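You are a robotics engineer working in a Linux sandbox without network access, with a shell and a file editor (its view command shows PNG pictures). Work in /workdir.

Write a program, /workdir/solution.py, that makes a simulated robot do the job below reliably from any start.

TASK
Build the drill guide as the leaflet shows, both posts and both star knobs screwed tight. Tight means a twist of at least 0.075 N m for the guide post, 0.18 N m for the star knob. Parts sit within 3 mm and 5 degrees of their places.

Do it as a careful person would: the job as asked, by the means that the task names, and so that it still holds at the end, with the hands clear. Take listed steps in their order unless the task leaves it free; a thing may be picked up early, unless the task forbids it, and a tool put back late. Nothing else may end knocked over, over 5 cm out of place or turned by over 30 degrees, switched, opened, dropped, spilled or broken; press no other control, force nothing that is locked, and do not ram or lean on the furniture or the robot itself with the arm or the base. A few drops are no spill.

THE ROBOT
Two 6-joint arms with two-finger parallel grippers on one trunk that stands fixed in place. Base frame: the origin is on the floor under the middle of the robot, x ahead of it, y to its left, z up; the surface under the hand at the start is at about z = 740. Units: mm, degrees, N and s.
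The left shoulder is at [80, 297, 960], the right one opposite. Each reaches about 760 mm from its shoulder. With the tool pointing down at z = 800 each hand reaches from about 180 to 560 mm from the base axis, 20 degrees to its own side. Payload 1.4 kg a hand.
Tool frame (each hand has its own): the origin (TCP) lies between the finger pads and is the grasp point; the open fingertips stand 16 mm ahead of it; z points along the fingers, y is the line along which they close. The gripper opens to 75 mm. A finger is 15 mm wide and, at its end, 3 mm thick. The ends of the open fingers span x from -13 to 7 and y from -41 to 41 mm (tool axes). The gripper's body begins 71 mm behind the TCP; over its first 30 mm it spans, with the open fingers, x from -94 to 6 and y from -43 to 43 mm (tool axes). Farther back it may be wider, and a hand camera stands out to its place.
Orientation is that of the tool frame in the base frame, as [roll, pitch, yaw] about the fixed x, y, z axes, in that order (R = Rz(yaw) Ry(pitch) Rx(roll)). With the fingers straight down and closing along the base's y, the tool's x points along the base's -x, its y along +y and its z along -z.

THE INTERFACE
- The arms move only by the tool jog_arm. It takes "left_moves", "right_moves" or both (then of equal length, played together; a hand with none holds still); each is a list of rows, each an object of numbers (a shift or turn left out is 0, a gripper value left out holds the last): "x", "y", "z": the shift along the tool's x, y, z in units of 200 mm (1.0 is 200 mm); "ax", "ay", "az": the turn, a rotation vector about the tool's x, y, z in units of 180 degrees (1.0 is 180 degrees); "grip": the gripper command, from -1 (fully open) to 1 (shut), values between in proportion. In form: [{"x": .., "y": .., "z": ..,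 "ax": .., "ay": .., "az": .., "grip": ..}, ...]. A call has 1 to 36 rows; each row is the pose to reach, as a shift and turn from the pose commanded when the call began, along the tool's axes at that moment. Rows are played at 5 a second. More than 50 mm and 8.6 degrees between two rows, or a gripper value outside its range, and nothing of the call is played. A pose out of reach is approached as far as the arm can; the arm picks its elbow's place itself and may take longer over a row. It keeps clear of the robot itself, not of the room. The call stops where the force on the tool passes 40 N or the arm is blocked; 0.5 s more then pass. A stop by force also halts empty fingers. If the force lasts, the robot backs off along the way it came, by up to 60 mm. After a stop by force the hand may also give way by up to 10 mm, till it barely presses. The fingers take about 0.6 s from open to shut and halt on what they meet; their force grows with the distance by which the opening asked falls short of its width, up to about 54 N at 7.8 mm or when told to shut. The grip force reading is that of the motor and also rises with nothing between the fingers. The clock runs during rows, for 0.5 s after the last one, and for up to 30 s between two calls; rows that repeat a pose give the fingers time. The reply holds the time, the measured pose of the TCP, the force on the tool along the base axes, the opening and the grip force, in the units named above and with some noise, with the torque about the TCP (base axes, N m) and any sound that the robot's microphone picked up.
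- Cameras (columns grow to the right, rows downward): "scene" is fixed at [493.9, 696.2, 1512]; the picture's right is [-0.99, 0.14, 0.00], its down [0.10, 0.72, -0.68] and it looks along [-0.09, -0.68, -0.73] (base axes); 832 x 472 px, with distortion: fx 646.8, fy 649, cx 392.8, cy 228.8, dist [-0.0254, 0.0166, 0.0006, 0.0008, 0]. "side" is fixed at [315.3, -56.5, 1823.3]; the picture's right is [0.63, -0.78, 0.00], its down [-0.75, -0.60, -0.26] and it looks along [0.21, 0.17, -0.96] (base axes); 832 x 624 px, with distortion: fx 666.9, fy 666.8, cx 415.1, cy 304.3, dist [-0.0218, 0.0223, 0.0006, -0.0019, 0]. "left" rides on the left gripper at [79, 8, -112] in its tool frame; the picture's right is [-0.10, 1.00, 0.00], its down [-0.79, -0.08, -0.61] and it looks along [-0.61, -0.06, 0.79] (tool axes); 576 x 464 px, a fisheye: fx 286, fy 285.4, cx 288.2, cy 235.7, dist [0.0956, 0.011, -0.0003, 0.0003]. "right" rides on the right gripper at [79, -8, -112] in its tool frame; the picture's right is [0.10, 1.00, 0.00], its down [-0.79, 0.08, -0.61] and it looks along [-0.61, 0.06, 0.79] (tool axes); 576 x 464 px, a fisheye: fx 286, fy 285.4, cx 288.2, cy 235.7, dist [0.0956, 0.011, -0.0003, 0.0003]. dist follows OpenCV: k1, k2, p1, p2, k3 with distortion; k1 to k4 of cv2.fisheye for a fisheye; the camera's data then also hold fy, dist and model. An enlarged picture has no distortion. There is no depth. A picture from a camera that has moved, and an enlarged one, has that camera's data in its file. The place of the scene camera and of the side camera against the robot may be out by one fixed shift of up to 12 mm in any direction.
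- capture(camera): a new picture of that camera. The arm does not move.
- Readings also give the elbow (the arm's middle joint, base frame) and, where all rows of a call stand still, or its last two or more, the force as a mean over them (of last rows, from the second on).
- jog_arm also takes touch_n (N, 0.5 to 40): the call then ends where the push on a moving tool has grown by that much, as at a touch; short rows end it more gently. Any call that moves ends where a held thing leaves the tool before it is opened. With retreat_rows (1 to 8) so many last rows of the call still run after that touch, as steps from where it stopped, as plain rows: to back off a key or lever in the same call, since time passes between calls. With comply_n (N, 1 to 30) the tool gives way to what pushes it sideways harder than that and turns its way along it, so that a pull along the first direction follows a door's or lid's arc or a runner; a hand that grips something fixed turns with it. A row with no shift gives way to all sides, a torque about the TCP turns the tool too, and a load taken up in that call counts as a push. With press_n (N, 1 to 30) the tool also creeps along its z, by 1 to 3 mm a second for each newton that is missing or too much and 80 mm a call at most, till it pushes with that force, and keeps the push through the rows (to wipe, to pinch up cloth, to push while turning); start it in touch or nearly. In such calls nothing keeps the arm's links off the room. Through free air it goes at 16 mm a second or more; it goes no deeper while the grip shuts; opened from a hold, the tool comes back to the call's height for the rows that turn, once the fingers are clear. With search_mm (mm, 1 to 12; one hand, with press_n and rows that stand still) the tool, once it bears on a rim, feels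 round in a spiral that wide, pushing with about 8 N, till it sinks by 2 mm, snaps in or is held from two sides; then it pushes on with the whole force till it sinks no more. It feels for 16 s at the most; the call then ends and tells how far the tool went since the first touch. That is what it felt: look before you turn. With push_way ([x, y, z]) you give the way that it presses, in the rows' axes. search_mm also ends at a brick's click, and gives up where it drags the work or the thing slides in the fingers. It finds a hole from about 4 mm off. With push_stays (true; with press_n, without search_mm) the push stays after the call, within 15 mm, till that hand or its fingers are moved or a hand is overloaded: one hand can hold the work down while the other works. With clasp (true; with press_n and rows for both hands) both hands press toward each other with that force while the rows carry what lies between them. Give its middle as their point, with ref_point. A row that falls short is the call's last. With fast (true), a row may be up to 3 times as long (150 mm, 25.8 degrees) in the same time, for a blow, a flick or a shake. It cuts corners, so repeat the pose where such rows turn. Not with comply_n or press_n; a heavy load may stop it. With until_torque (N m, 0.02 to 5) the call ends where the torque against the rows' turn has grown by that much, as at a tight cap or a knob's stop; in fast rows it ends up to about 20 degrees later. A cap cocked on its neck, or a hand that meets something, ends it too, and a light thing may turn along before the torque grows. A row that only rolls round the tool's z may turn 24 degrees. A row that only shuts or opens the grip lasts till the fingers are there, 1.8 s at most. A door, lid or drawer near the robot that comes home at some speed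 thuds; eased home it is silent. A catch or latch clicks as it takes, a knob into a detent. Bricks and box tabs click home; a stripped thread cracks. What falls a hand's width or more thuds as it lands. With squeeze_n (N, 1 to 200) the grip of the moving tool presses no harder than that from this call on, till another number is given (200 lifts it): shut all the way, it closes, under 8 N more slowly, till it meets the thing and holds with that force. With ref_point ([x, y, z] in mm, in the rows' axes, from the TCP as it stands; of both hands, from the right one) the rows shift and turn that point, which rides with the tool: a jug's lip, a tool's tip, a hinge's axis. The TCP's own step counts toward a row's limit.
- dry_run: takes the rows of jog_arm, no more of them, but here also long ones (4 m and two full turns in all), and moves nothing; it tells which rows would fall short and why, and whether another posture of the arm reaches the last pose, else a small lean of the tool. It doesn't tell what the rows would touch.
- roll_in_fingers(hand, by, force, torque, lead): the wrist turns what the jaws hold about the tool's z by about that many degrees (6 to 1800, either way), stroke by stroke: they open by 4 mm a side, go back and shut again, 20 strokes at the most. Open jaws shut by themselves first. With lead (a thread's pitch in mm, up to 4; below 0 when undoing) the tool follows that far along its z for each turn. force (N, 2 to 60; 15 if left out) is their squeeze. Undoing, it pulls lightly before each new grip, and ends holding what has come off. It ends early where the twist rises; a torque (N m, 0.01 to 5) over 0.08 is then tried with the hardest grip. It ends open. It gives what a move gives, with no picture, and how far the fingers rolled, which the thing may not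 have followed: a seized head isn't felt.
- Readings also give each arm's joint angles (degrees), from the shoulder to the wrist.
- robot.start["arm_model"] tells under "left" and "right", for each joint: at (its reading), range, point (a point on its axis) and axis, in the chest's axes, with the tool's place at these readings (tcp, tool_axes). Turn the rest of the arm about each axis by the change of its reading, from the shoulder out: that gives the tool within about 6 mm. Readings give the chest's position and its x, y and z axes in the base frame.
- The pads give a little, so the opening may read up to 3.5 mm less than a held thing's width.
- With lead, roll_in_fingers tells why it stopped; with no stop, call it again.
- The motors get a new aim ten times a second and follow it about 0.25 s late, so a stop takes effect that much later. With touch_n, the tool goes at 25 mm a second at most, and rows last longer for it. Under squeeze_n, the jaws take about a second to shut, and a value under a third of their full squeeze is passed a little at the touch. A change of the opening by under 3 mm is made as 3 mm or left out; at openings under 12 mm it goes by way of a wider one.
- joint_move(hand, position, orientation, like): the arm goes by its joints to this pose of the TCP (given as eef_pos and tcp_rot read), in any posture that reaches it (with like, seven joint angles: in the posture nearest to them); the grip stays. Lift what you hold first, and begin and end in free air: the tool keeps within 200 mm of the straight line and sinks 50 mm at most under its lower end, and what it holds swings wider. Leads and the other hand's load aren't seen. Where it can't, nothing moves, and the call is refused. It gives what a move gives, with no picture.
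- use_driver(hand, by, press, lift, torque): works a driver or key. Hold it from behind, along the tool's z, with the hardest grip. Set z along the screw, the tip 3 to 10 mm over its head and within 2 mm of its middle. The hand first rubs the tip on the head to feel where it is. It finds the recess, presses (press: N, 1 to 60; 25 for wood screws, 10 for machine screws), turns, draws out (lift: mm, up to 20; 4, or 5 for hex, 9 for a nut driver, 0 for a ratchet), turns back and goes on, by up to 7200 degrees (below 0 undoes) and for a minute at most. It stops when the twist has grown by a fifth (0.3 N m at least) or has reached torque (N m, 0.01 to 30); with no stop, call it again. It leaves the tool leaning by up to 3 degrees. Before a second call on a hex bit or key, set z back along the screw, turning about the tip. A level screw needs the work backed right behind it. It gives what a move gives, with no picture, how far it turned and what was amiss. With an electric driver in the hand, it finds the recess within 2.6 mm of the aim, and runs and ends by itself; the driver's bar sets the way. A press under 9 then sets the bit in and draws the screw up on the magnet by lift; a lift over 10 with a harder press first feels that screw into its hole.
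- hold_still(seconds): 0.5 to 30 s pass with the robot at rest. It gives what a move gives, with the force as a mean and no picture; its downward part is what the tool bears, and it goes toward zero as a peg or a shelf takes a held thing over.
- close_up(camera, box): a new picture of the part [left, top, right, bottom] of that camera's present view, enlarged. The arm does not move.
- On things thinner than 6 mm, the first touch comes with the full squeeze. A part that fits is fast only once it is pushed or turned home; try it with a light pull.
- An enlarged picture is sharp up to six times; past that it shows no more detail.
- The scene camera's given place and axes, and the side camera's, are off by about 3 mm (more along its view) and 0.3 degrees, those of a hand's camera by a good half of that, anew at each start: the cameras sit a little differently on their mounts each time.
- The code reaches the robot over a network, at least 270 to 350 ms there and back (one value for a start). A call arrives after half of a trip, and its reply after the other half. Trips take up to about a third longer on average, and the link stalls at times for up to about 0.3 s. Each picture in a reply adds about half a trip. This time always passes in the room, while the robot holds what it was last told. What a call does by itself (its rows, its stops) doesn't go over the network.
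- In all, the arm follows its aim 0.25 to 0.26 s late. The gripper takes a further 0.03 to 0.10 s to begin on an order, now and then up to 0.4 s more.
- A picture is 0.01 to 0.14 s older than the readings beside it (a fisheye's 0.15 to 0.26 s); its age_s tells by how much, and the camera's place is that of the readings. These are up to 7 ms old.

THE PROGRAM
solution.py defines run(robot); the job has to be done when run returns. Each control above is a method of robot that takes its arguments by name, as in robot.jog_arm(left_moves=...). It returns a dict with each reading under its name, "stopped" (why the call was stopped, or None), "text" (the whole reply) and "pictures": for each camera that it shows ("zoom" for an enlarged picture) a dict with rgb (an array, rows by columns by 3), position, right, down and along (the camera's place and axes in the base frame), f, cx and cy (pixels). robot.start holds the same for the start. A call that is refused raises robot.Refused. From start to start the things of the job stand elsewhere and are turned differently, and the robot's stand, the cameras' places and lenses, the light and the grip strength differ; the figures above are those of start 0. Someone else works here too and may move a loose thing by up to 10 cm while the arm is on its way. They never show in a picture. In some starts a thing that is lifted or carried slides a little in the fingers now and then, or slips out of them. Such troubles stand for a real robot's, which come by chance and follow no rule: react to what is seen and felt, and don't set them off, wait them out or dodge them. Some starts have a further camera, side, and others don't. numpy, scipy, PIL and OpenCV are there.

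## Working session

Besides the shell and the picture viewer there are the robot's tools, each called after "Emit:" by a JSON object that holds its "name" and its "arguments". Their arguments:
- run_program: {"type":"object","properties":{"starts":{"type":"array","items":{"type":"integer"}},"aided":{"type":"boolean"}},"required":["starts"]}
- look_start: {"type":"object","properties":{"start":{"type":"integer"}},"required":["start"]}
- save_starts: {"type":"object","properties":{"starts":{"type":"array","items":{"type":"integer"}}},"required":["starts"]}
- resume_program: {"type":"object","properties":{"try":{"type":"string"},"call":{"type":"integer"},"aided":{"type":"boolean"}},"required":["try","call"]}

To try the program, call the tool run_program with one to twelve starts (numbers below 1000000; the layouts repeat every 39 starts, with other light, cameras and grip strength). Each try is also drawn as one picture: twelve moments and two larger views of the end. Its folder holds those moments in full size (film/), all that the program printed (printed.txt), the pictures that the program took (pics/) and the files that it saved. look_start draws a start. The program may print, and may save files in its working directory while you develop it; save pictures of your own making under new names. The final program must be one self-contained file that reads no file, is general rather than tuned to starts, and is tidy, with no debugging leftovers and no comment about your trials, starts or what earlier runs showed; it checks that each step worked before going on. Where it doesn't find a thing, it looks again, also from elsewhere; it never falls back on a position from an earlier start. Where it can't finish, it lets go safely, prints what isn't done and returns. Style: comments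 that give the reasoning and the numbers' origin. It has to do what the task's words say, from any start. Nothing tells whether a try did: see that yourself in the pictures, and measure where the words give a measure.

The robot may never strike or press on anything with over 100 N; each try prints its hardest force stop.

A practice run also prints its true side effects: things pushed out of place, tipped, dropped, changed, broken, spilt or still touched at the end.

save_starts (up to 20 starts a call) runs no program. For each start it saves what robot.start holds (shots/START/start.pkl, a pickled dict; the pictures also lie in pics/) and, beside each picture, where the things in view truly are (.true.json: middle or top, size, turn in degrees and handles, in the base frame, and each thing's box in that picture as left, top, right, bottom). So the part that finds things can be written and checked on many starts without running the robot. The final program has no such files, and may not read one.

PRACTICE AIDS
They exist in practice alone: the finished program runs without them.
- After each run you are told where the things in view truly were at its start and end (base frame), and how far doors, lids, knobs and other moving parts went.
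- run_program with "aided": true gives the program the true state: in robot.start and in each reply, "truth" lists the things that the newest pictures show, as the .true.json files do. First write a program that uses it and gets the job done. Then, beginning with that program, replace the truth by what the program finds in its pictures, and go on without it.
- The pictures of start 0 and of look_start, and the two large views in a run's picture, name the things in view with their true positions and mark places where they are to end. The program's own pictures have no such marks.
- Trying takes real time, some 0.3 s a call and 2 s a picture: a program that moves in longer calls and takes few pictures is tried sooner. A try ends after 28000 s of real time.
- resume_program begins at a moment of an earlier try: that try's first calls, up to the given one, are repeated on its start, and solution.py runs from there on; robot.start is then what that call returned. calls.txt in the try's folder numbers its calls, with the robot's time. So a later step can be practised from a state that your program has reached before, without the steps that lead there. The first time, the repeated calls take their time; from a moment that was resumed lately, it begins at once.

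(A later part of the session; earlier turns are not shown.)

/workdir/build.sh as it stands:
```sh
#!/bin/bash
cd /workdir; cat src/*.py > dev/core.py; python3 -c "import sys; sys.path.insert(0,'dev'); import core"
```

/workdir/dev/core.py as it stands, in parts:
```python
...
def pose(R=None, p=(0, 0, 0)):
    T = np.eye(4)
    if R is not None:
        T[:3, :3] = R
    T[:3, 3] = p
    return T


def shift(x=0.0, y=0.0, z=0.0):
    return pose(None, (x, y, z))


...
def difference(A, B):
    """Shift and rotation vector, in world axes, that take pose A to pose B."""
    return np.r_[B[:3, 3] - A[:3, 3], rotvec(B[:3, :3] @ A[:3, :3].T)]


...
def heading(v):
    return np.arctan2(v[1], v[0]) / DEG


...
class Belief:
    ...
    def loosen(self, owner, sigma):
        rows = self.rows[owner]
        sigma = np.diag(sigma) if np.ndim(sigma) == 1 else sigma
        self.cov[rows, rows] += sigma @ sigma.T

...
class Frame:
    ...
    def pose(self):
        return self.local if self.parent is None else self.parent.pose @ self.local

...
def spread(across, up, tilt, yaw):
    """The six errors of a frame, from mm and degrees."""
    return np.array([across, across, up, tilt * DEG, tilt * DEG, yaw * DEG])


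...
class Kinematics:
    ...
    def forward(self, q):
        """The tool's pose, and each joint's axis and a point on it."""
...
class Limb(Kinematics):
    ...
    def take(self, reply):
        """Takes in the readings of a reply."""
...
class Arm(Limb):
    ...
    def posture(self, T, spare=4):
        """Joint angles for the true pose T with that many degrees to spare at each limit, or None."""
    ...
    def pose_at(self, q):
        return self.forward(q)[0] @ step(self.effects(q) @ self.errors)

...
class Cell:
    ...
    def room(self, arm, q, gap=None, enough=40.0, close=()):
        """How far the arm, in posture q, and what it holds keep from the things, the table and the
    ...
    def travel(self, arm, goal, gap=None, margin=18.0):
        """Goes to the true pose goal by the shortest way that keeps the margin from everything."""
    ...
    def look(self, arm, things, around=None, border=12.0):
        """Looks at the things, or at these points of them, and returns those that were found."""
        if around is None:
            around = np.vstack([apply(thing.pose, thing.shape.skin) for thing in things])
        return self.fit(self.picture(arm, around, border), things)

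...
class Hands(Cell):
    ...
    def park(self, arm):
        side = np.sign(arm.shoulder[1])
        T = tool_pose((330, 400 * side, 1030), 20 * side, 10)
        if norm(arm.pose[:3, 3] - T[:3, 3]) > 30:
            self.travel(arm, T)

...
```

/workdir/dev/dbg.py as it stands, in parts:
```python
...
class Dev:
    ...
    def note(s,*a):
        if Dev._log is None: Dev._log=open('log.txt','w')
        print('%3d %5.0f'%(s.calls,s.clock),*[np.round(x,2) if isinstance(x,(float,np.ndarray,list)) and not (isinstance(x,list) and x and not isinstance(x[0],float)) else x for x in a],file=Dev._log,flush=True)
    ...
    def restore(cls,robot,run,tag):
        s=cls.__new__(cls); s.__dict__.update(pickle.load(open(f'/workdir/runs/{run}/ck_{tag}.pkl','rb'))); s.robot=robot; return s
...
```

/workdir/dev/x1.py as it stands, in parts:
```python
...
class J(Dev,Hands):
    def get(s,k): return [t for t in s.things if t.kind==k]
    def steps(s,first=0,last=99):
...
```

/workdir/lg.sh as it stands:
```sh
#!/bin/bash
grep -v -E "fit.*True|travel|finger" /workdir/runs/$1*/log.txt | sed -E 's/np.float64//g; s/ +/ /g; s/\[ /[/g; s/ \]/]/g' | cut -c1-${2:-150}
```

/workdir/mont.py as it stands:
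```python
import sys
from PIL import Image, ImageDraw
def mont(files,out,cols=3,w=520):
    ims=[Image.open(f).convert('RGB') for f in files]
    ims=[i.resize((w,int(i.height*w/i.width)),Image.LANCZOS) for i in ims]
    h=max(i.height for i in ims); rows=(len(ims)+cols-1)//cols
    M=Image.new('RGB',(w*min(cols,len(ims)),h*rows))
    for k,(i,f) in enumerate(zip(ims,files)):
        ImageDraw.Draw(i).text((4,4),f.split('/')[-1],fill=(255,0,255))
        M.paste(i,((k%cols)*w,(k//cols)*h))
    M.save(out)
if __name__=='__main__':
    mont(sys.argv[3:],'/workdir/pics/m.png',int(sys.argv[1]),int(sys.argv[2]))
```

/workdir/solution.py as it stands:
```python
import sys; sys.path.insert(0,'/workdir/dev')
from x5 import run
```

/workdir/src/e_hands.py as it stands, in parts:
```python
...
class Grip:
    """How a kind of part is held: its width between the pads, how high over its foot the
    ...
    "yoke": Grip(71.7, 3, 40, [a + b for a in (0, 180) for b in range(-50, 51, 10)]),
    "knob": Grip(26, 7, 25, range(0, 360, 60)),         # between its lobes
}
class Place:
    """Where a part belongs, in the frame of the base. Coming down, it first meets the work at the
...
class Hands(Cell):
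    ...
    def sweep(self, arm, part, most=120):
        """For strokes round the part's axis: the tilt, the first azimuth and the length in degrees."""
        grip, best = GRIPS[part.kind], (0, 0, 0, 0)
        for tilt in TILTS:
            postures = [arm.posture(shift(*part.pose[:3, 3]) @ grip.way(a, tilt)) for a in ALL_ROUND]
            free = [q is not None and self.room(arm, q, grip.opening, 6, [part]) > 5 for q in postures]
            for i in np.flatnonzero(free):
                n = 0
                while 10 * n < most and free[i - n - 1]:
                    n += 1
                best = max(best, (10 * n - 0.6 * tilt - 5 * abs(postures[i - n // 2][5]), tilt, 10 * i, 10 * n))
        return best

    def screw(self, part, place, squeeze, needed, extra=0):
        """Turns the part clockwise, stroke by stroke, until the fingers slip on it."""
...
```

```bash
cd /workdir; cat runs/018*/log.txt | cut -c1-150 | tail -32; ls runs/018*/ov | tail -4; python3 mont.py 3 500 $(ls runs/018*/ov/*.jpg | tail -6)
```

```text
546   939   fit left post sup 0.62 n 86 sur 0.6 True
546   939   fit left yoke sup 0.44 n 436 sur 3.4 True
548   941   fit right yoke sup 0.79 n 392 sur 1.0 True
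549   941   fit right base sup 0.45 n 83 sur 0.8 True
549   941   fit right insert sup 0.08 n 37 sur 0.0 False
549   941   fit right post sup 0.71 n 148 sur 2.2 True
549   941   fit right yoke sup 0.78 n 467 sur 0.7 True
550   941   fit left post sup 0.62 n 218 sur 0.6 True
550   941   fit left yoke sup 0.38 n 432 sur 2.2 False
551   941   fit left post sup 0.67 n 194 sur 0.5 True
551   941   fit left yoke sup 0.50 n 541 sur 0.7 True
551   941   seen [ 0.59 -0.18 32.06] [-0.46  0.07  0.26] F [ 1.3  1.3 -1.7] gap 69.6
553   947   hover [-0.01  0.17 30.33] [ 0.1   0.13 -0.04] F [6.3 7.1 2.3] gap 69.6
553   947    yoke believed [406.01  14.52 943.61] foot 935.6 lean 0.1 true [409.  15. 942.] [934. 951.] 0 -95.0
554   951   down [ 0.69 -0.42  0.7 ] [ 0.07  0.34 -0.07] F [3.42 3.44 4.07] gap 69.6
554   951    yoke believed [405.35  13.84 913.98] foot 906.0 lean 0.3 true [408.  15. 914.] [906. 922.] 0 -95.0
557   954   fit left post sup 0.79 n 104 sur 0.2 True
557   954   fit left post sup 0.75 n 62 sur 0.3 True
557   954   fit left yoke sup 0.76 n 681 sur 2.2 True
558   954   fit right base sup 0.57 n 229 sur 4.4 True
558   954   fit right insert sup 0.10 n 74 sur 0.1 False
558   954   fit right post sup 0.76 n 21 sur 0.7 True
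558   954   fit right post sup 0.75 n 68 sur 0.8 True
558   954   fit right yoke sup 0.66 n 680 sur 2.8 True
558   954 released [-0.1   0.59  1.38] 0.16
558   954    yoke believed [405.71  15.25 914.65] foot 906.7 lean 0.1 true [408.  15. 914.] [906. 922.] 0 -95.0
558   954 CHECKPOINT 9 call 558
558   954 ===== 10 knob
558   954 travel left 1 9 [ 330.  400. 1030.] [38. 38.]
559   961 plan knob right 13.82 (140, 28, 0)
559   961 travel right 2 15 [ 550.98 -298.44  808.94] [13.11 31.35]
561   966   fit right knob sup 0.32 n 336 sur 1.4 False
0551_l.jpg
0557_l.jpg
0558_r.jpg
0561_r.jpg
```

View /workdir/pics/m.png

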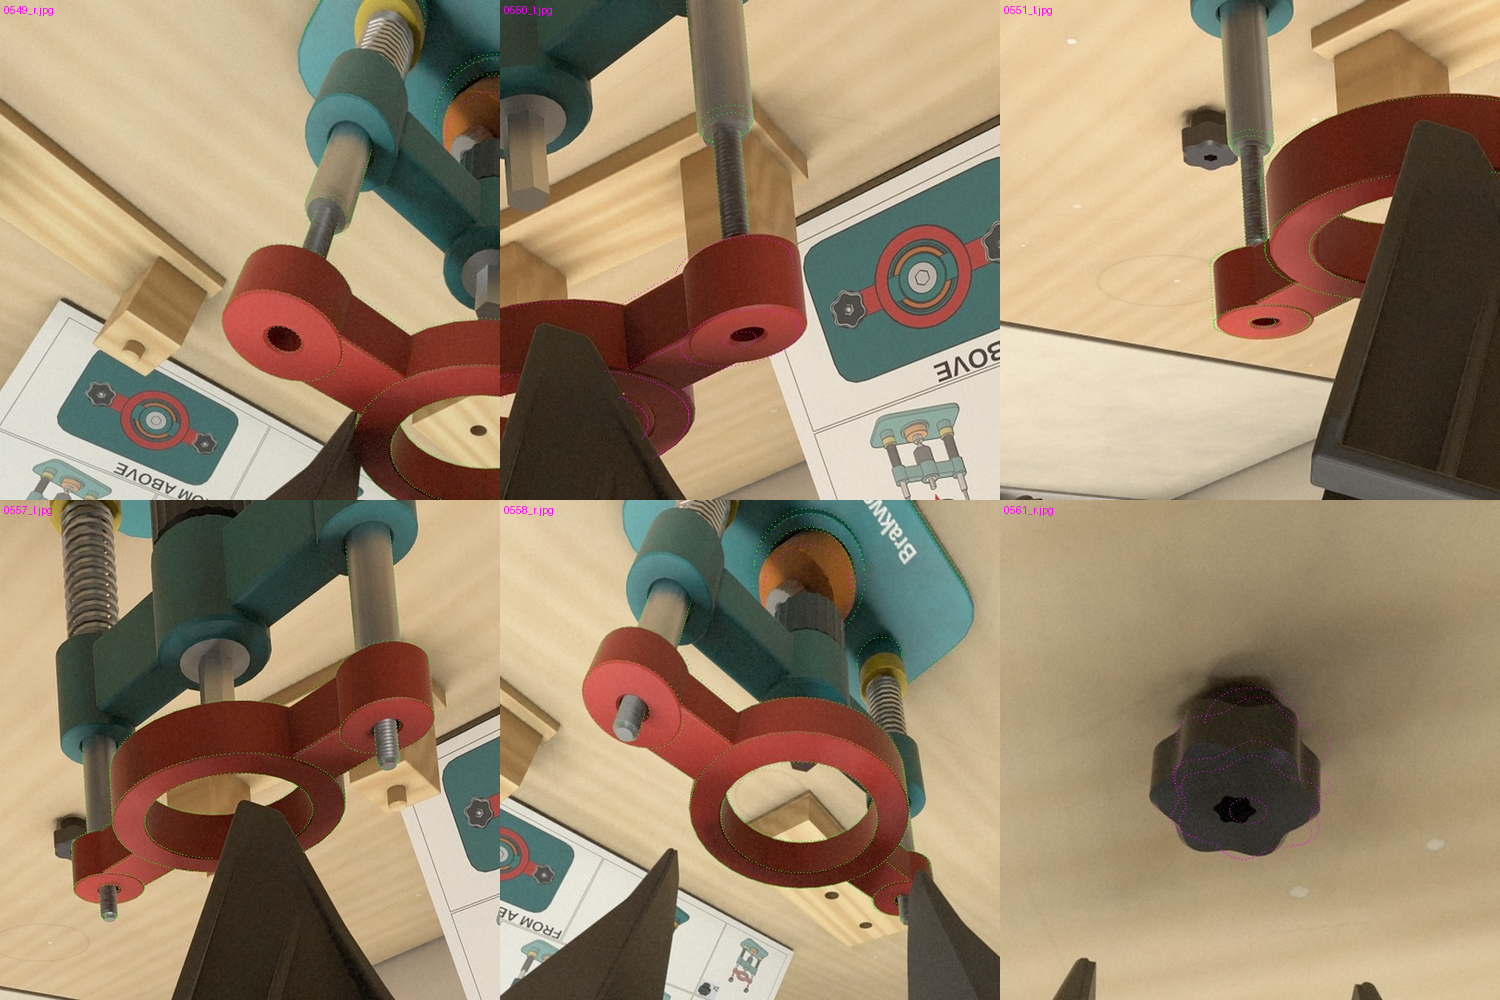

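```bash
cd /workdir; cat > dev/x5.py <<'E'
from x1 import *
def run(robot):
    s=J.restore(robot,'018_start3','9')
    for a in s.arms: a.take(robot.start)
    for k in s.get('knob'): s.belief.loosen(k,spread(1,0,0,30))
    R=s.arms[1]; s.park(s.arms[0])
    for k in s.get('knob'):
        s.travel(R,shift(*k.pose[:3,3]+60*UP)@GRIPS['knob'].way(20,28),40); s.look(R,[k],border=10); s.look(R,[k],border=10); s.note(heading(k.pose[:3,0]))
    s.steps(10,10)
E
```

```text
(no output)
```

Emit:
{"name": "resume_program", "arguments": {"try": "018_start3", "call": 558, "aided": true}}

```text
start 3: the program crashed; ended at 1017 s after 38 calls; force stops 0; side effects: none; picture: runs/019_start3/film.png
truly, at the start (base frame, mm): drill guide base middle [407.0, 15.0, 753.0], turned -94.0 degrees; centre insert middle [412.0, 142.0, 752.0], turned -91.0 degrees; drill bush middle [569.0, 140.0, 770.0], turned -104.0 degrees; spring seat middle [356.0, 151.0, 747.0], turned -74.0 degrees; return spring middle [307.0, 223.0, 767.0], turned -107.0 degrees; spring seat middle [393.0, 231.0, 747.0], turned -125.0 degrees; return spring middle [341.0, 305.0, 767.0], turned -84.0 degrees; chuck carriage middle [610.0, -140.0, 806.0], turned -105.0 degrees; top yoke middle [423.0, -191.0, 748.0], turned -53.0 degrees; guide post middle [599.0, 261.0, 836.0], turned -14.0 degrees; star knob middle [556.0, -301.0, 750.0], turned -27.0 degrees; guide post middle [583.0, 198.0, 836.0], turned -14.0 degrees; star knob middle [408.0, -324.0, 750.0], turned 21.0 degrees; post rack middle [583.0, 198.0, 757.0], turned -104.0 degrees
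truly, at the end (base frame, mm): drill guide base middle [407.0, 16.0, 753.0], turned -95.0 degrees; centre insert middle [407.0, 15.0, 762.0], turned -85.0 degrees; drill bush middle [410.0, 12.0, 769.0], turned -147.0 degrees; spring seat middle [411.0, 75.0, 773.0], turned -124.0 degrees; return spring middle [412.0, 75.0, 807.0], turned -125.0 degrees; spring seat middle [402.0, -44.0, 773.0], turned -144.0 degrees; return spring middle [402.0, -44.0, 807.0], turned -113.0 degrees; chuck carriage middle [407.0, 16.0, 839.0], turned -95.0 degrees; top yoke middle [407.0, 16.0, 914.0], turned -95.0 degrees; guide post middle [412.0, 75.0, 843.0], turned -40.0 degrees; star knob middle [412.0, 75.0, 938.0], turned 44.0 degrees; guide post middle [402.0, -44.0, 843.0], turned -44.0 degrees; star knob middle [408.0, -324.0, 750.0], turned 21.0 degrees; post rack middle [583.0, 198.0, 757.0], turned -104.0 degrees
Traceback (most recent call last):
  File "/workdir/dev/x5.py", line 9, in run
    s.steps(10,10)
    ~~~~~~~^^^^^^^
  File "/workdir/dev/x1.py", line 15, in steps
    if p.kind=='knob': s.checkpoint('%da'%i); s.screw(part,p,25,.25)
                                              ~~~~~~~^^^^^^^^^^^^^^^
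  File "/workdir/dev/core.py", line 1349, in screw
    self.travel(arm, shift(*(30 * out)) @ way(0), grip.opening)
    ~~~~~~~~~~~^^^^^^^^^^^^^^^^^^^^^^^^^^^^^^^^^^^^^^^^^^^^^^^^
  File "/workdir/dev/core.py", line 980, in travel
    raise Failed("out of the %s hand's reach" % arm.side)
core.Failed: out of the left hand's reach
```

```bash
cd /workdir; grep -v -E "insert|travel|base" runs/019*/log.txt | cut -c1-150 | tail -52; python3 mont.py 4 400 $(ls runs/019*/ov/*.jpg | sed -n '2p;4p;7p;8p;11p;12p;13p;14p')
```

```text
561   964   fit right knob sup 0.76 n 336 sur 1.5 True
562   964   fit right knob sup 0.76 n 336 sur 0.4 True
562   964 -56.5
564   968   fit right knob sup 0.48 n 331 sur 0.9 True
565   968   fit right knob sup 0.45 n 331 sur 1.1 True
565   968 -4.72
565   968 ===== 10 knob
565   968 plan knob right 15.22 (80, 28, 60)
567   971   fit right knob sup 0.72 n 339 sur 0.4 True
569   973   fit right knob sup 0.73 n 339 sur 2.2 True
571   975   fit right knob sup 0.73 n 337 sur 0.4 True
571   975    knob believed [ 555.2  -299.68  749.91] foot 740.0 lean 0.0 true [ 556. -301.  750.] [740. 760.] 0 -27.0
571   975 at grasp [-0.82  0.37  0.17 -0.18  0.26 -0.15] [-1.4  0.   0.7]
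572   978 closed 28.2 25.6 [-0.2   0.05  1.88]
574   980   fit right knob sup 0.74 n 363 sur 0.3 True
574   980 lifted 28.2 [ 0.09  0.09 -1.94] [-0.69  0.15  0.31 -0.42 -0.07 -0.02]
574   980    knob believed [ 554.65 -299.28  787.11] foot 777.2 lean 0.3 true [ 555. -301.  786.] [776. 797.] 0 -27.0
576   985   fit right yoke sup 0.15 n 470 sur 1.5 False
576   985   fit right post sup 0.45 n 31 sur 3.8 True
576   985   fit right knob sup 0.42 n 212 sur 0.7 True
578   989   fit left yoke sup 0.12 n 385 sur 0.4 False
578   989   fit left post sup 0.67 n 63 sur 1.1 True
578   989   fit left post sup 0.59 n 43 sur 1.0 True
578   989   fit left knob sup 0.48 n 94 sur 1.6 True
585   998   fit right yoke sup 0.30 n 353 sur 1.3 False
585   998   fit right post sup 0.50 n 76 sur 0.7 True
585   998   fit right knob sup 0.30 n 281 sur 0.6 False
586   998   fit left yoke sup 0.16 n 440 sur 0.3 False
586   998   fit left post sup 0.72 n 86 sur 1.0 True
586   998   fit left knob sup 0.20 n 175 sur 1.0 False
586   998   seen [ 1.59  2.16 17.55] [ 0.62 -0.32  0.16] F [4.1 5.5 8.2] gap 24.6
590  1005   hover [ 0.23  0.23 13.82] [ 0.12  0.03 -0.04] F [1.6 1.9 1. ] gap 24.6
590  1005    knob believed [411.27  75.   944.99] foot 935.1 lean 0.1 true [412.  75. 954.] [942. 965.] 7 44.0
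591  1008   down [ 0.41  1.81 -1.97] [ 0.77 -0.21 -0.04] F [1.74 2.14 4.04] gap 24.6
591  1008    knob believed [411.74  76.39 929.2 ] foot 919.3 lean 0.8 true [412.  76. 939.] [927. 951.] 6 45.0
594  1011   fit left yoke sup 0.80 n 393 sur 1.2 True
594  1011   fit left post sup 0.85 n 43 sur 4.2 True
594  1011   fit left knob sup 0.35 n 240 sur 2.6 False
595  1011   fit right yoke sup 0.72 n 172 sur 1.6 True
595  1011   fit right knob sup 0.27 n 341 sur 1.8 False
595  1011 released [ 0.01 -0.01  3.  ] 0.0
595  1011    knob believed [409.12  75.73 934.17] foot 924.3 lean 0.1 true [412.  75. 938.] [928. 948.] 0 44.0
595  1011 CHECKPOINT 10a call 595
596  1017 sweep left 0 20 120
```

View /workdir/pics/m.png

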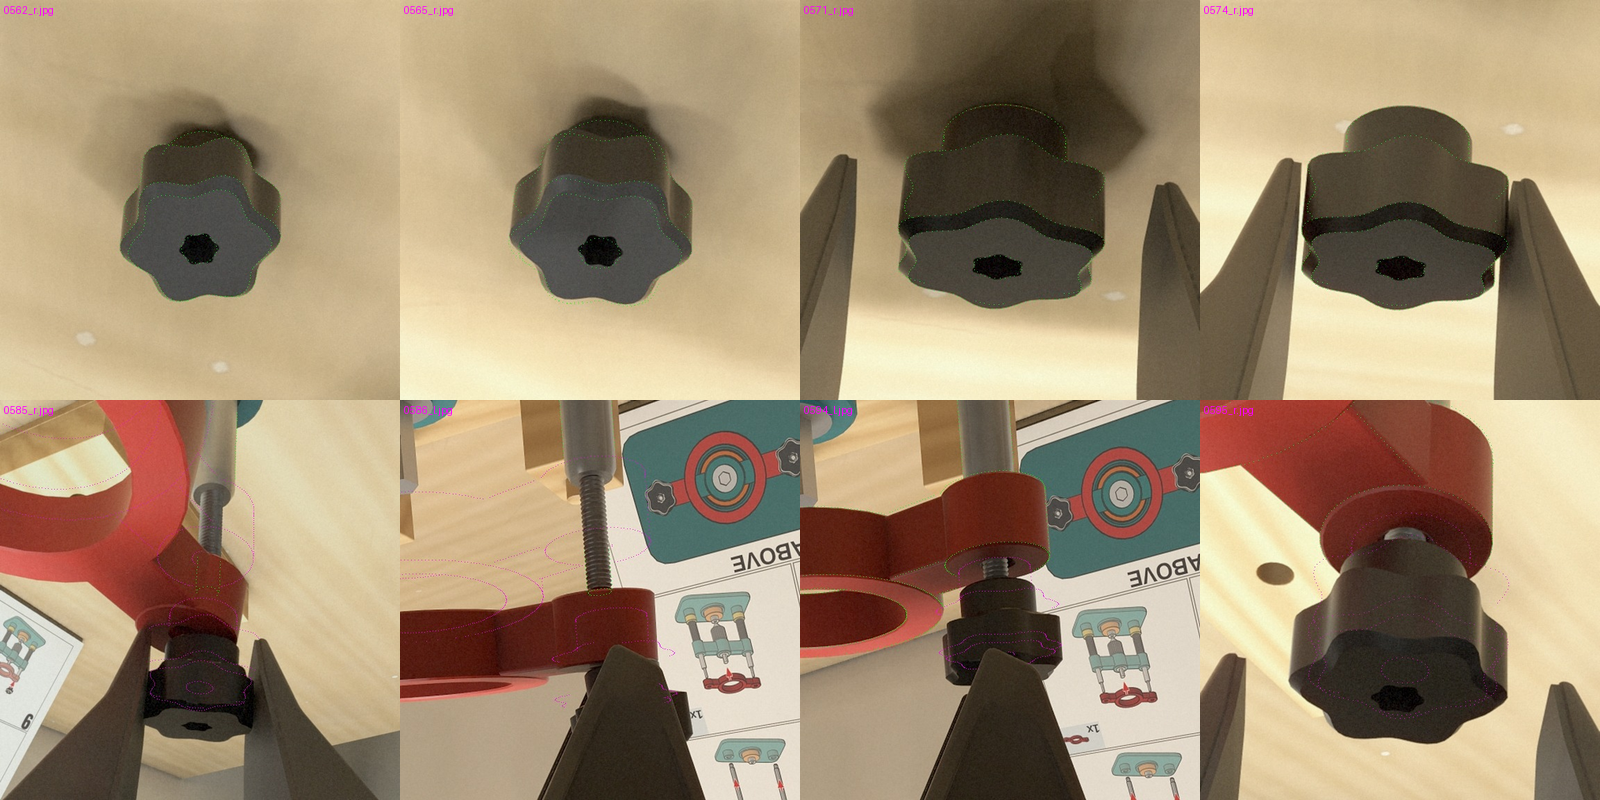

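```bash
cd /workdir; head -3 runs/019*/calls.txt; sed -n '550,566p' runs/019*/calls.txt | cut -c1-150; echo; tail -32 runs/018*/calls.txt | cut -c1-150 | sed -n '18,32p'; python3 mont.py 3 520 runs/019*/ov/0576* runs/019*/ov/0578* $(ls runs/019*/film/* | sed -n '1p;4p;8p;9p')
```

```text
1 1.6 s jog_arm
2 1.9 s close_up
3 2.5 s close_up
550 943.1 s close_up
551 943.9 s close_up
552 945.6 s jog_arm
553 946.9 s jog_arm
554 951.1 s jog_arm
555 952.4 s jog_arm
556 954.1 s jog_arm
557 954.5 s close_up
558 955.4 s close_up
559 960.2 s jog_arm
560 964.2 s jog_arm
561 964.6 s close_up
562 965.2 s close_up
563 967.6 s jog_arm
564 967.9 s close_up
565 968.6 s close_up
566 971.3 s jog_arm

547 941.1 s jog_arm
548 941.4 s close_up
549 942.2 s close_up
550 943.1 s close_up
551 943.9 s close_up
552 945.6 s jog_arm
553 946.9 s jog_arm
554 951.1 s jog_arm
555 952.4 s jog_arm
556 954.1 s jog_arm
557 954.5 s close_up
558 955.4 s close_up
559 960.8 s jog_arm
560 965.7 s jog_arm
561 966.0 s close_up
```

View /workdir/pics/m.png

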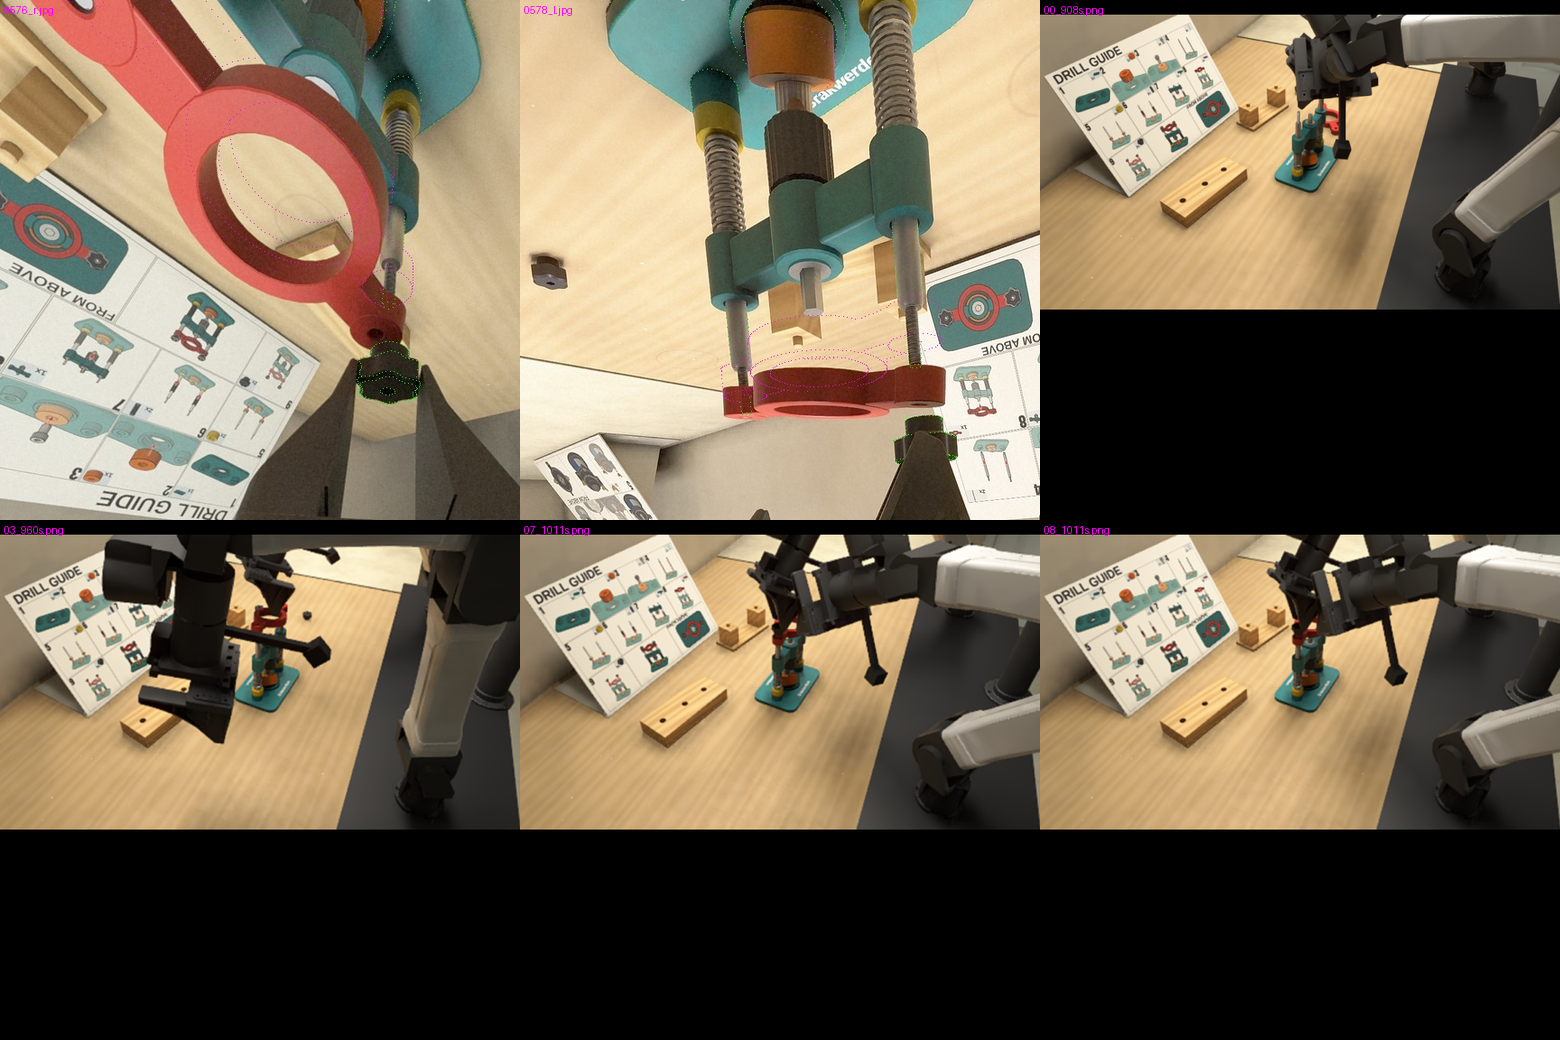

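```bash
cd /workdir; python3 - <<'E'
p='src/e_hands.py'; s=open(p).read()
s=s.replace("""            free = [q is not None and self.room(arm, q, grip.opening, 6, [part]) > 5 for q in postures]
""","""            free = [q is not None and self.room(arm, q, grip.opening, 6, [part]) > 5
                    and arm.posture(shift(z=30) @ arm.pose_at(q)) is not None for q in postures]
""")
s=s.replace('''"knob": Grip(26, 7, 25, range(0, 360, 60)),         # between its lobes''','''"knob": Grip(29, 7, 25),''')
open(p,'w').write(s)
E
./build.sh; cat > dev/x5.py <<'E'
from x1 import *
def run(robot):
    s=J.restore(robot,'019_start3','10a')
    for a in s.arms: a.take(robot.start)
    base=s.get('base')[0]; part=[k for k in s.get('knob') if k.parent is base][0]
    p=Place(base,'knob',-60,181.2,193,thread=6); part.local=p.local@shift(z=6); s.belief.loosen(part,spread(0,1,0,30))
    s.screw(part,p,25,.27,2)
E
```

```text
(no output)
```

Emit:
{"name": "resume_program", "arguments": {"try": "019_start3", "call": 595, "aided": true}}

```text
start 3: the program ran to its end; ended at 1474 s after 193 calls; force stops 0; side effects: none; picture: runs/020_start3/film.png
truly, at the start (base frame, mm): drill guide base middle [407.0, 15.0, 753.0], turned -94.0 degrees; centre insert middle [412.0, 142.0, 752.0], turned -91.0 degrees; drill bush middle [569.0, 140.0, 770.0], turned -104.0 degrees; spring seat middle [356.0, 151.0, 747.0], turned -74.0 degrees; return spring middle [307.0, 223.0, 767.0], turned -107.0 degrees; spring seat middle [393.0, 231.0, 747.0], turned -125.0 degrees; return spring middle [341.0, 305.0, 767.0], turned -84.0 degrees; chuck carriage middle [610.0, -140.0, 806.0], turned -105.0 degrees; top yoke middle [423.0, -191.0, 748.0], turned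 -53.0 degrees; guide post middle [599.0, 261.0, 836.0], turned -14.0 degrees; star knob middle [556.0, -301.0, 750.0], turned -27.0 degrees; guide post middle [583.0, 198.0, 836.0], turned -14.0 degrees; star knob middle [408.0, -324.0, 750.0], turned 21.0 degrees; post rack middle [583.0, 198.0, 757.0], turned -104.0 degrees
truly, at the end (base frame, mm): drill guide base middle [400.0, 29.0, 753.0], turned -82.0 degrees; centre insert middle [400.0, 29.0, 762.0], turned -70.0 degrees; drill bush middle [403.0, 26.0, 769.0], turned -132.0 degrees; spring seat middle [391.0, 88.0, 773.0], turned -112.0 degrees; return spring middle [391.0, 88.0, 807.0], turned -112.0 degrees; spring seat middle [409.0, -30.0, 773.0], turned -131.0 degrees; return spring middle [409.0, -30.0, 807.0], turned -101.0 degrees; chuck carriage middle [399.0, 29.0, 839.0], turned -82.0 degrees; top yoke middle [437.0, 22.0, 907.0], turned -119.0 degrees; guide post middle [391.0, 88.0, 843.0], turned -27.0 degrees; star knob middle [515.0, 5.0, 752.0], turned 78.0 degrees; guide post middle [408.0, -30.0, 843.0], turned -32.0 degrees; star knob middle [408.0, -324.0, 750.0], turned 21.0 degrees; post rack middle [583.0, 198.0, 757.0], turned -104.0 degrees; carriage rest middle [604.0, -142.0, 776.0], turned -104.0 degrees; drill guide leaflet middle [805.0, 56.0, 873.0], turned -98.0 degrees
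```

```bash
cd /workdir; ./lg.sh 020 | grep -v base| cut -c1-150 | tail -52
```

```text
627 1092 fit left knob sup 0.18 n 216 sur 4.5 False
630 1100 stroke 4 0.05 [-5.4 2.5 5.2] 0.0 left 6.0 [515, 5] z731 t64 y78 [407, 16] z740 t0 y-95
633 1106 fit left knob sup 0.20 n 219 sur 5.6 False
636 1115 stroke 5 0.09 [-0.2 -0.4 10.1] 0.0 left 6.0 [515, 5] z731 t64 y78 [407, 16] z740 t0 y-95
639 1120 fit left knob sup 0.19 n 228 sur 3.1 False
642 1129 stroke 6 0.06 [0.3 2.5 2.6] 0.0 left 6.0 [515, 5] z731 t64 y78 [407, 16] z740 t0 y-95
645 1134 fit left knob sup 0.23 n 222 sur 2.5 False
648 1143 stroke 7 0.06 [-4.5 1.3 7.8] 0.0 left 6.0 [515, 5] z731 t64 y78 [404, 22] z740 t0 y-88
651 1149 fit left knob sup 0.27 n 242 sur 0.6 False
655 1159 stroke 8 0.07 [2.1 -1.2 10.5] 0.0 left 6.0 [515, 5] z731 t64 y78 [404, 22] z740 t0 y-88
658 1164 fit left knob sup 0.25 n 238 sur 1.3 False
661 1173 stroke 9 0.01 [1.9 -0.8 12.] 0.0 left 5.99 [515, 5] z731 t64 y78 [404, 22] z740 t0 y-88
664 1178 fit left knob sup 0.23 n 238 sur 1.5 False
667 1187 stroke 10 0.09 [-3.8 2.1 6.4] 0.0 left 5.99 [515, 5] z731 t64 y78 [404, 22] z740 t0 y-88
670 1192 fit left knob sup 0.21 n 238 sur 2.2 False
673 1201 stroke 11 0.07 [-1.7 3.3 6.9] 0.0 left 5.99 [515, 5] z731 t64 y78 [404, 22] z740 t0 y-88
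676 1206 fit left knob sup 0.21 n 236 sur 2.1 False
679 1215 stroke 12 0.05 [1.1 0.1 11.3] 0.0 left 5.99 [515, 5] z731 t64 y78 [404, 22] z740 t0 y-88
682 1221 fit left knob sup 0.20 n 241 sur 1.5 False
685 1230 stroke 13 0.03 [2.7 -0.5 12.1] 0.0 left 5.99 [515, 5] z731 t64 y78 [404, 22] z740 t0 y-88
688 1235 fit left knob sup 0.23 n 240 sur 1.2 False
691 1244 stroke 14 0.07 [1.7 -1.5 11.9] 0.0 left 5.99 [515, 5] z731 t64 y78 [404, 22] z740 t0 y-88
694 1250 fit left knob sup 0.23 n 235 sur 1.9 False
697 1259 stroke 15 0.06 [-3.6 2.6 5.1] 0.0 left 5.99 [515, 5] z731 t64 y78 [404, 22] z740 t0 y-88
700 1264 fit left knob sup 0.23 n 237 sur 2.0 False
703 1273 stroke 16 0.03 [-1.4 1. 9.9] 0.0 left 5.99 [515, 5] z731 t64 y78 [404, 22] z740 t0 y-88
706 1278 fit left knob sup 0.22 n 237 sur 1.6 False
709 1287 stroke 17 0.04 [-0.6 0.5 7.6] 0.0 left 5.99 [515, 5] z731 t64 y78 [404, 22] z740 t0 y-88
712 1293 fit left knob sup 0.21 n 236 sur 2.0 False
717 1304 stroke 18 0.07 [0.1 1.2 10.1] 0.2 left 5.98 [515, 5] z731 t64 y78 [404, 22] z740 t0 y-88
720 1310 fit left knob sup 0.20 n 236 sur 1.9 False
723 1319 stroke 19 0.07 [1.1 -0.6 10.4] 0.0 left 5.98 [515, 5] z731 t64 y78 [404, 22] z740 t0 y-88
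726 1324 fit left knob sup 0.22 n 238 sur 1.6 False
729 1334 stroke 20 0.05 [-4.3 2.8 8.3] 0.0 left 5.98 [515, 5] z731 t64 y78 [404, 22] z740 t0 y-88
732 1339 fit left knob sup 0.21 n 238 sur 1.5 False
735 1348 stroke 21 0.03 [3.4 -0.4 12.4] 0.0 left 5.98 [515, 5] z731 t64 y78 [404, 22] z740 t0 y-88
738 1353 fit left knob sup 0.20 n 236 sur 1.9 False
741 1362 stroke 22 0.06 [1.6 -0.6 10.8] 0.0 left 5.98 [515, 5] z731 t64 y78 [404, 22] z740 t0 y-88
744 1368 fit left knob sup 0.22 n 236 sur 1.8 False
747 1377 stroke 23 0.01 [-2.1 1.3 7.5] 0.0 left 5.98 [515, 5] z731 t64 y78 [404, 22] z740 t0 y-88
750 1382 fit left knob sup 0.25 n 237 sur 1.3 False
754 1392 stroke 24 0.01 [3.2 0.2 3.5] 0.0 left 5.98 [515, 5] z731 t64 y78 [404, 22] z740 t0 y-88
757 1398 fit left knob sup 0.24 n 240 sur 0.9 False
760 1407 stroke 25 0.01 [0.9 -2.1 9.6] 4.8 left 5.98 [515, 5] z731 t64 y78 [399, 29] z740 t0 y-82
763 1412 fit left knob sup 0.21 n 248 sur 1.4 False
766 1422 stroke 26 0.04 [-2.2 0.7 9.3] 0.0 left 5.98 [515, 5] z731 t64 y78 [399, 29] z740 t0 y-82
769 1427 fit left knob sup 0.24 n 253 sur 2.1 False
772 1436 stroke 27 0.02 [1.1 -1.1 11.8] 0.0 left 5.99 [515, 5] z731 t64 y78 [400, 29] z740 t0 y-82
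775 1442 fit left knob sup 0.16 n 249 sur 1.7 False
779 1452 stroke 28 0.06 [1.6 -0.8 12.7] 0.0 left 5.99 [515, 5] z731 t64 y78 [400, 29] z740 t0 y-82
782 1458 fit left knob sup 0.19 n 261 sur 0.9 False
785 1467 stroke 29 0.06 [-3.7 2.4 7.7] 0.0 left 5.99 [515, 5] z731 t64 y78 [400, 29] z740 t0 y-82
```

```bash
cd /workdir; cat > dev/x6.py <<'E'
from x1 import *
def run(robot):
    s=J(robot); L,R=s.arms; s.park(R)
    def go(q):
        q=np.array(q,float)*DEG
        s.jog(L,[L.forward(L.q+(q-L.q)*(k+1)/6)[0] for k in range(6)],free=False)
        s.note('go',q/DEG,'got',(L.q-q)/DEG,L.read[:3,3],L.force)
    def press(t):
        T=L.read.copy(); s.press(L,6,t); s.note('  press',difference(T,L.read)*[1,1,1,57,57,57],L.q/DEG,L.force)
    go([38,10,120,0,85,0])
    for j4 in (-20,-40,-50,-60,-70,-80):
        go([38,10,130,j4,85,0])
    press(1.5)
    go([38,10,130,-40,85,0]); press(1.5)
    go([38,18,141,-47,85,0]); press(1.5); press(1.5)
    go([38,10,130,-20,85,0])
    go([38,0,141,-10,85,0]); press(1.5); press(1.5)
    go([38,0,148,-10,85,0]); press(1.5)
E
sed -i 's/^from x[0-9]* import run/from x6 import run/' solution.py; grep -n -A22 "===== 1 bush" runs/016*/log.txt | grep -v fit | cut -c1-150 | head; ./lg.sh 016 | sed -n '/===== 1 bush/,/===== 2/p' | grep -E "hover|down" | head -8
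```

```text
54: 29    42 ===== 1 bush
55- 29    42 travel right 2 16 [ 330. -400. 1030.] [31.59 38.  ]
56- 30    48 plan bush left 11.38 (300, 52, 110)
57- 30    48 travel left 2 12 [559.6  139.01 836.08] [ 9.34 18.32]
61- 36    57    bush believed [567.21 140.17 770.  ] foot 754.0 lean 0.0 true [569. 140. 770.] [754. 786.] 0 -104.0
62- 36    57 at grasp [ 0.03  0.46  0.92 -0.11 -0.68 -0.02] [ 0.7 -0.2  0.7]
63- 37    60 closed 17.6 15.9 [-0.16  0.45  0.44]
65- 39    62 lifted 17.6 [ 1.42 -0.48 -2.26] [-1.29  0.12  0.61 -0.09  1.09  0.09]
66- 39    62    bush believed [566.73 140.52 808.48] foot 792.5 lean 0.9 true [567. 140. 806.] [790. 822.] 1 -103.0
67- 39    62 travel left 2 9 [399.25  22.78 827.29] [17.02 19.85]
 49 78 hover [-0.07 0.32 21.84] [0.12 0.21 0.17] F [0.8 0.3 0.5] gap 17.6
 50 82 down [-2.27 5.77 5.85] [1.53 0.56 0.05] F [-2.14 1.61 4.75] gap 17.6
 63 98 hover [-0.13 -0.01 22.28] [-0.13 0.11 -0.08] F [-1. 1.8 2.] gap 17.6
 64 102 down [-2.65 5.51 9.33] [1.43 0.84 0.02] F [-1.94 1.16 6.31] gap 17.6
 75 115 hover [-1.03 0.93 23.] [0.35 0.09 0.18] F [1.5 -0.9 -0.5] gap 17.6
 76 119 down [-4.39 9.81 16.91] [3.09 1.36 -0.03] F [-2.44 0.95 6.57] gap 17.6
 87 132 hover [-0.81 0.31 22.07] [0.11 0.03 0.01] F [-0.2 -0.3 1.] gap 17.6
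 88 136 down [-4.64 9.83 6.38] [3.12 1.25 -0.06] F [-2.58 2.06 6.08] gap 17.6
```

Emit:
{"name": "run_program", "arguments": {"starts": [3], "aided": true}}

```text
start 3: the program ran to its end; ended at 47 s after 20 calls; force stops 0; side effects: none; picture: runs/021_start3/film.png
truly, at the start (base frame, mm): drill guide base middle [407.0, 15.0, 753.0], turned -94.0 degrees; centre insert middle [412.0, 142.0, 752.0], turned -91.0 degrees; drill bush middle [569.0, 140.0, 770.0], turned -104.0 degrees; spring seat middle [356.0, 151.0, 747.0], turned -74.0 degrees; return spring middle [307.0, 223.0, 767.0], turned -107.0 degrees; spring seat middle [393.0, 231.0, 747.0], turned -125.0 degrees; return spring middle [341.0, 305.0, 767.0], turned -84.0 degrees; chuck carriage middle [610.0, -140.0, 806.0], turned -105.0 degrees; top yoke middle [423.0, -191.0, 748.0], turned -53.0 degrees; guide post middle [599.0, 261.0, 836.0], turned -14.0 degrees; star knob middle [556.0, -301.0, 750.0], turned -27.0 degrees; guide post middle [583.0, 198.0, 836.0], turned -14.0 degrees; star knob middle [408.0, -324.0, 750.0], turned 21.0 degrees; post rack middle [583.0, 198.0, 757.0], turned -104.0 degrees
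truly, at the end (base frame, mm): drill guide base middle [407.0, 15.0, 753.0], turned -94.0 degrees; centre insert middle [412.0, 142.0, 752.0], turned -91.0 degrees; drill bush middle [569.0, 140.0, 770.0], turned -104.0 degrees; spring seat middle [356.0, 151.0, 747.0], turned -74.0 degrees; return spring middle [307.0, 223.0, 767.0], turned -107.0 degrees; spring seat middle [393.0, 231.0, 747.0], turned -125.0 degrees; return spring middle [341.0, 305.0, 767.0], turned -84.0 degrees; chuck carriage middle [610.0, -140.0, 806.0], turned -105.0 degrees; top yoke middle [423.0, -191.0, 748.0], turned -53.0 degrees; guide post middle [599.0, 261.0, 836.0], turned -14.0 degrees; star knob middle [556.0, -301.0, 750.0], turned -27.0 degrees; guide post middle [583.0, 198.0, 836.0], turned -14.0 degrees; star knob middle [408.0, -324.0, 750.0], turned 21.0 degrees; post rack middle [583.0, 198.0, 757.0], turned -104.0 degrees; carriage rest middle [610.0, -140.0, 776.0], turned -105.0 degrees
```

```bash
cd /workdir; ./lg.sh 021 170
```

```text
 2 5 go [38. 10. 120. 0. 85. 0.] got [-0.1 0.1 -0.1 0.2 0.2 0.3] [404.2 14.1 920.] [0.3 0.2 0.1]
 3 8 go [38. 10. 130. -20. 85. 0.] got [0.1 0. -0.2 0.3 0.2 0.2] [409.5 8. 912.9] [1.1 -1. 0.2]
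 4 10 go [38. 10. 130. -40. 85. 0.] got [-0.1 0. 0.1 0.1 0.1 0.1] [443.3 -16.8 984.6] [0.9 -0.4 0.2]
 5 12 go [38. 10. 130. -50. 85. 0.] got [0. 0. 0. -0.1 0.2 0.] [452.7 -24.4 1026.9] [0.5 0. 1.6]
 6 14 go [38. 10. 130. -60. 85. 0.] got [0. 0. 0. 0.3 0.3 0.] [455.8 -26.9 1068.] [-0.4 0.4 -2.3]
 7 17 go [38. 10. 130. -70. 85. 0.] got [0. 0. 0. 0.5 0. -0.1] [453. -24.7 1109.8] [0.1 -1.2 -1.2]
 8 19 go [38. 10. 130. -80. 85. 0.] got [0. 0. 0. 0.4 0.2 -0.1] [444.9 -18.8 1150.9] [2.9 -1.1 -1.3]
 9 21 press [-0.7 -0.1 -23.9 -0.04 0.03 0.09] [38.1 13.7 132.4 -85.6 85.2 -0.1] [-0.25 0.37 2.61]
 10 24 go [38. 10. 130. -40. 85. 0.] got [0. 0.2 0.2 -0.7 -0.3 0.] [443.3 -18.4 985.6] [0.2 0.3 -2.2]
 11 26 press [0.4 0.1 -24. 0. 0. 0.1] [37.9 14. 132.3 -46.6 84.8 0.] [-0.28 -0.14 2.56]
 12 28 go [38. 18. 141. -47. 85. 0.] got [-0.1 -0.1 0. 0.1 -0.2 -0.3] [406.7 10.9 873.6] [-2. 1.8 1.7]
 13 31 press [0.1 0.4 -25. 0.06 0.08 0.1] [37.9 23.7 141.8 -53.3 84.8 -0.3] [-0.69 0.07 2.86]
 14 33 press [-0.5 -0.4 -25.1 0.06 0.08 -0.1] [38. 29.9 142. -59.7 84.8 -0.3] [-0.79 0.68 3.13]
 15 35 go [38. 10. 130. -20. 85. 0.] got [-0.2 0. 0.6 -1.1 -0.2 0.2] [409.6 9.4 912.3] [-0.1 -0.6 -1.1]
 16 38 go [38. 0. 141. -10. 85. 0.] got [-0.1 0.1 0.5 -0.8 0.1 0.2] [345.4 59.8 879.7] [-1.3 1.2 -1.3]
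 17 40 press [-0.2 -0.2 -23.5 0.01 0.12 -0.08] [37.9 4.4 143.9 -17.6 85.1 0.2] [0.02 0.02 2.43]
 18 42 press [0.6 0.2 -25.1 0.05 -0.04 0.08] [37.9 9.9 146. -25.1 85.1 0.2] [-0.14 0.14 2.73]
 19 45 go [38. 0. 148. -10. 85. 0.] got [-0.1 0.2 0.3 -0.8 -0.4 -0.1] [310. 86. 839.8] [-2.3 0.5 -0.2]
 20 47 press [-0.6 0.8 -24.3 0.12 0.16 0.1] [37.8 5.6 150.5 -18.2 84.7 -0.1] [-0.6 -0.25 2.81]
```

```bash
cd /workdir; ls shots/5 shots/5/pics; python3 mont.py 4 420 $(for i in 1 5 8 12 17 23; do echo shots/$i/pics/*left.png shots/$i/pics/*right.png; done)
```

```text
shots/5:
pics
start.pkl

shots/5/pics:
000_left.json
000_left.png
000_left.true.json
000_right.json
000_right.png
000_right.true.json
000_scene.json
000_scene.png
000_scene.true.json
000_side.json
000_side.png
000_side.true.json
```

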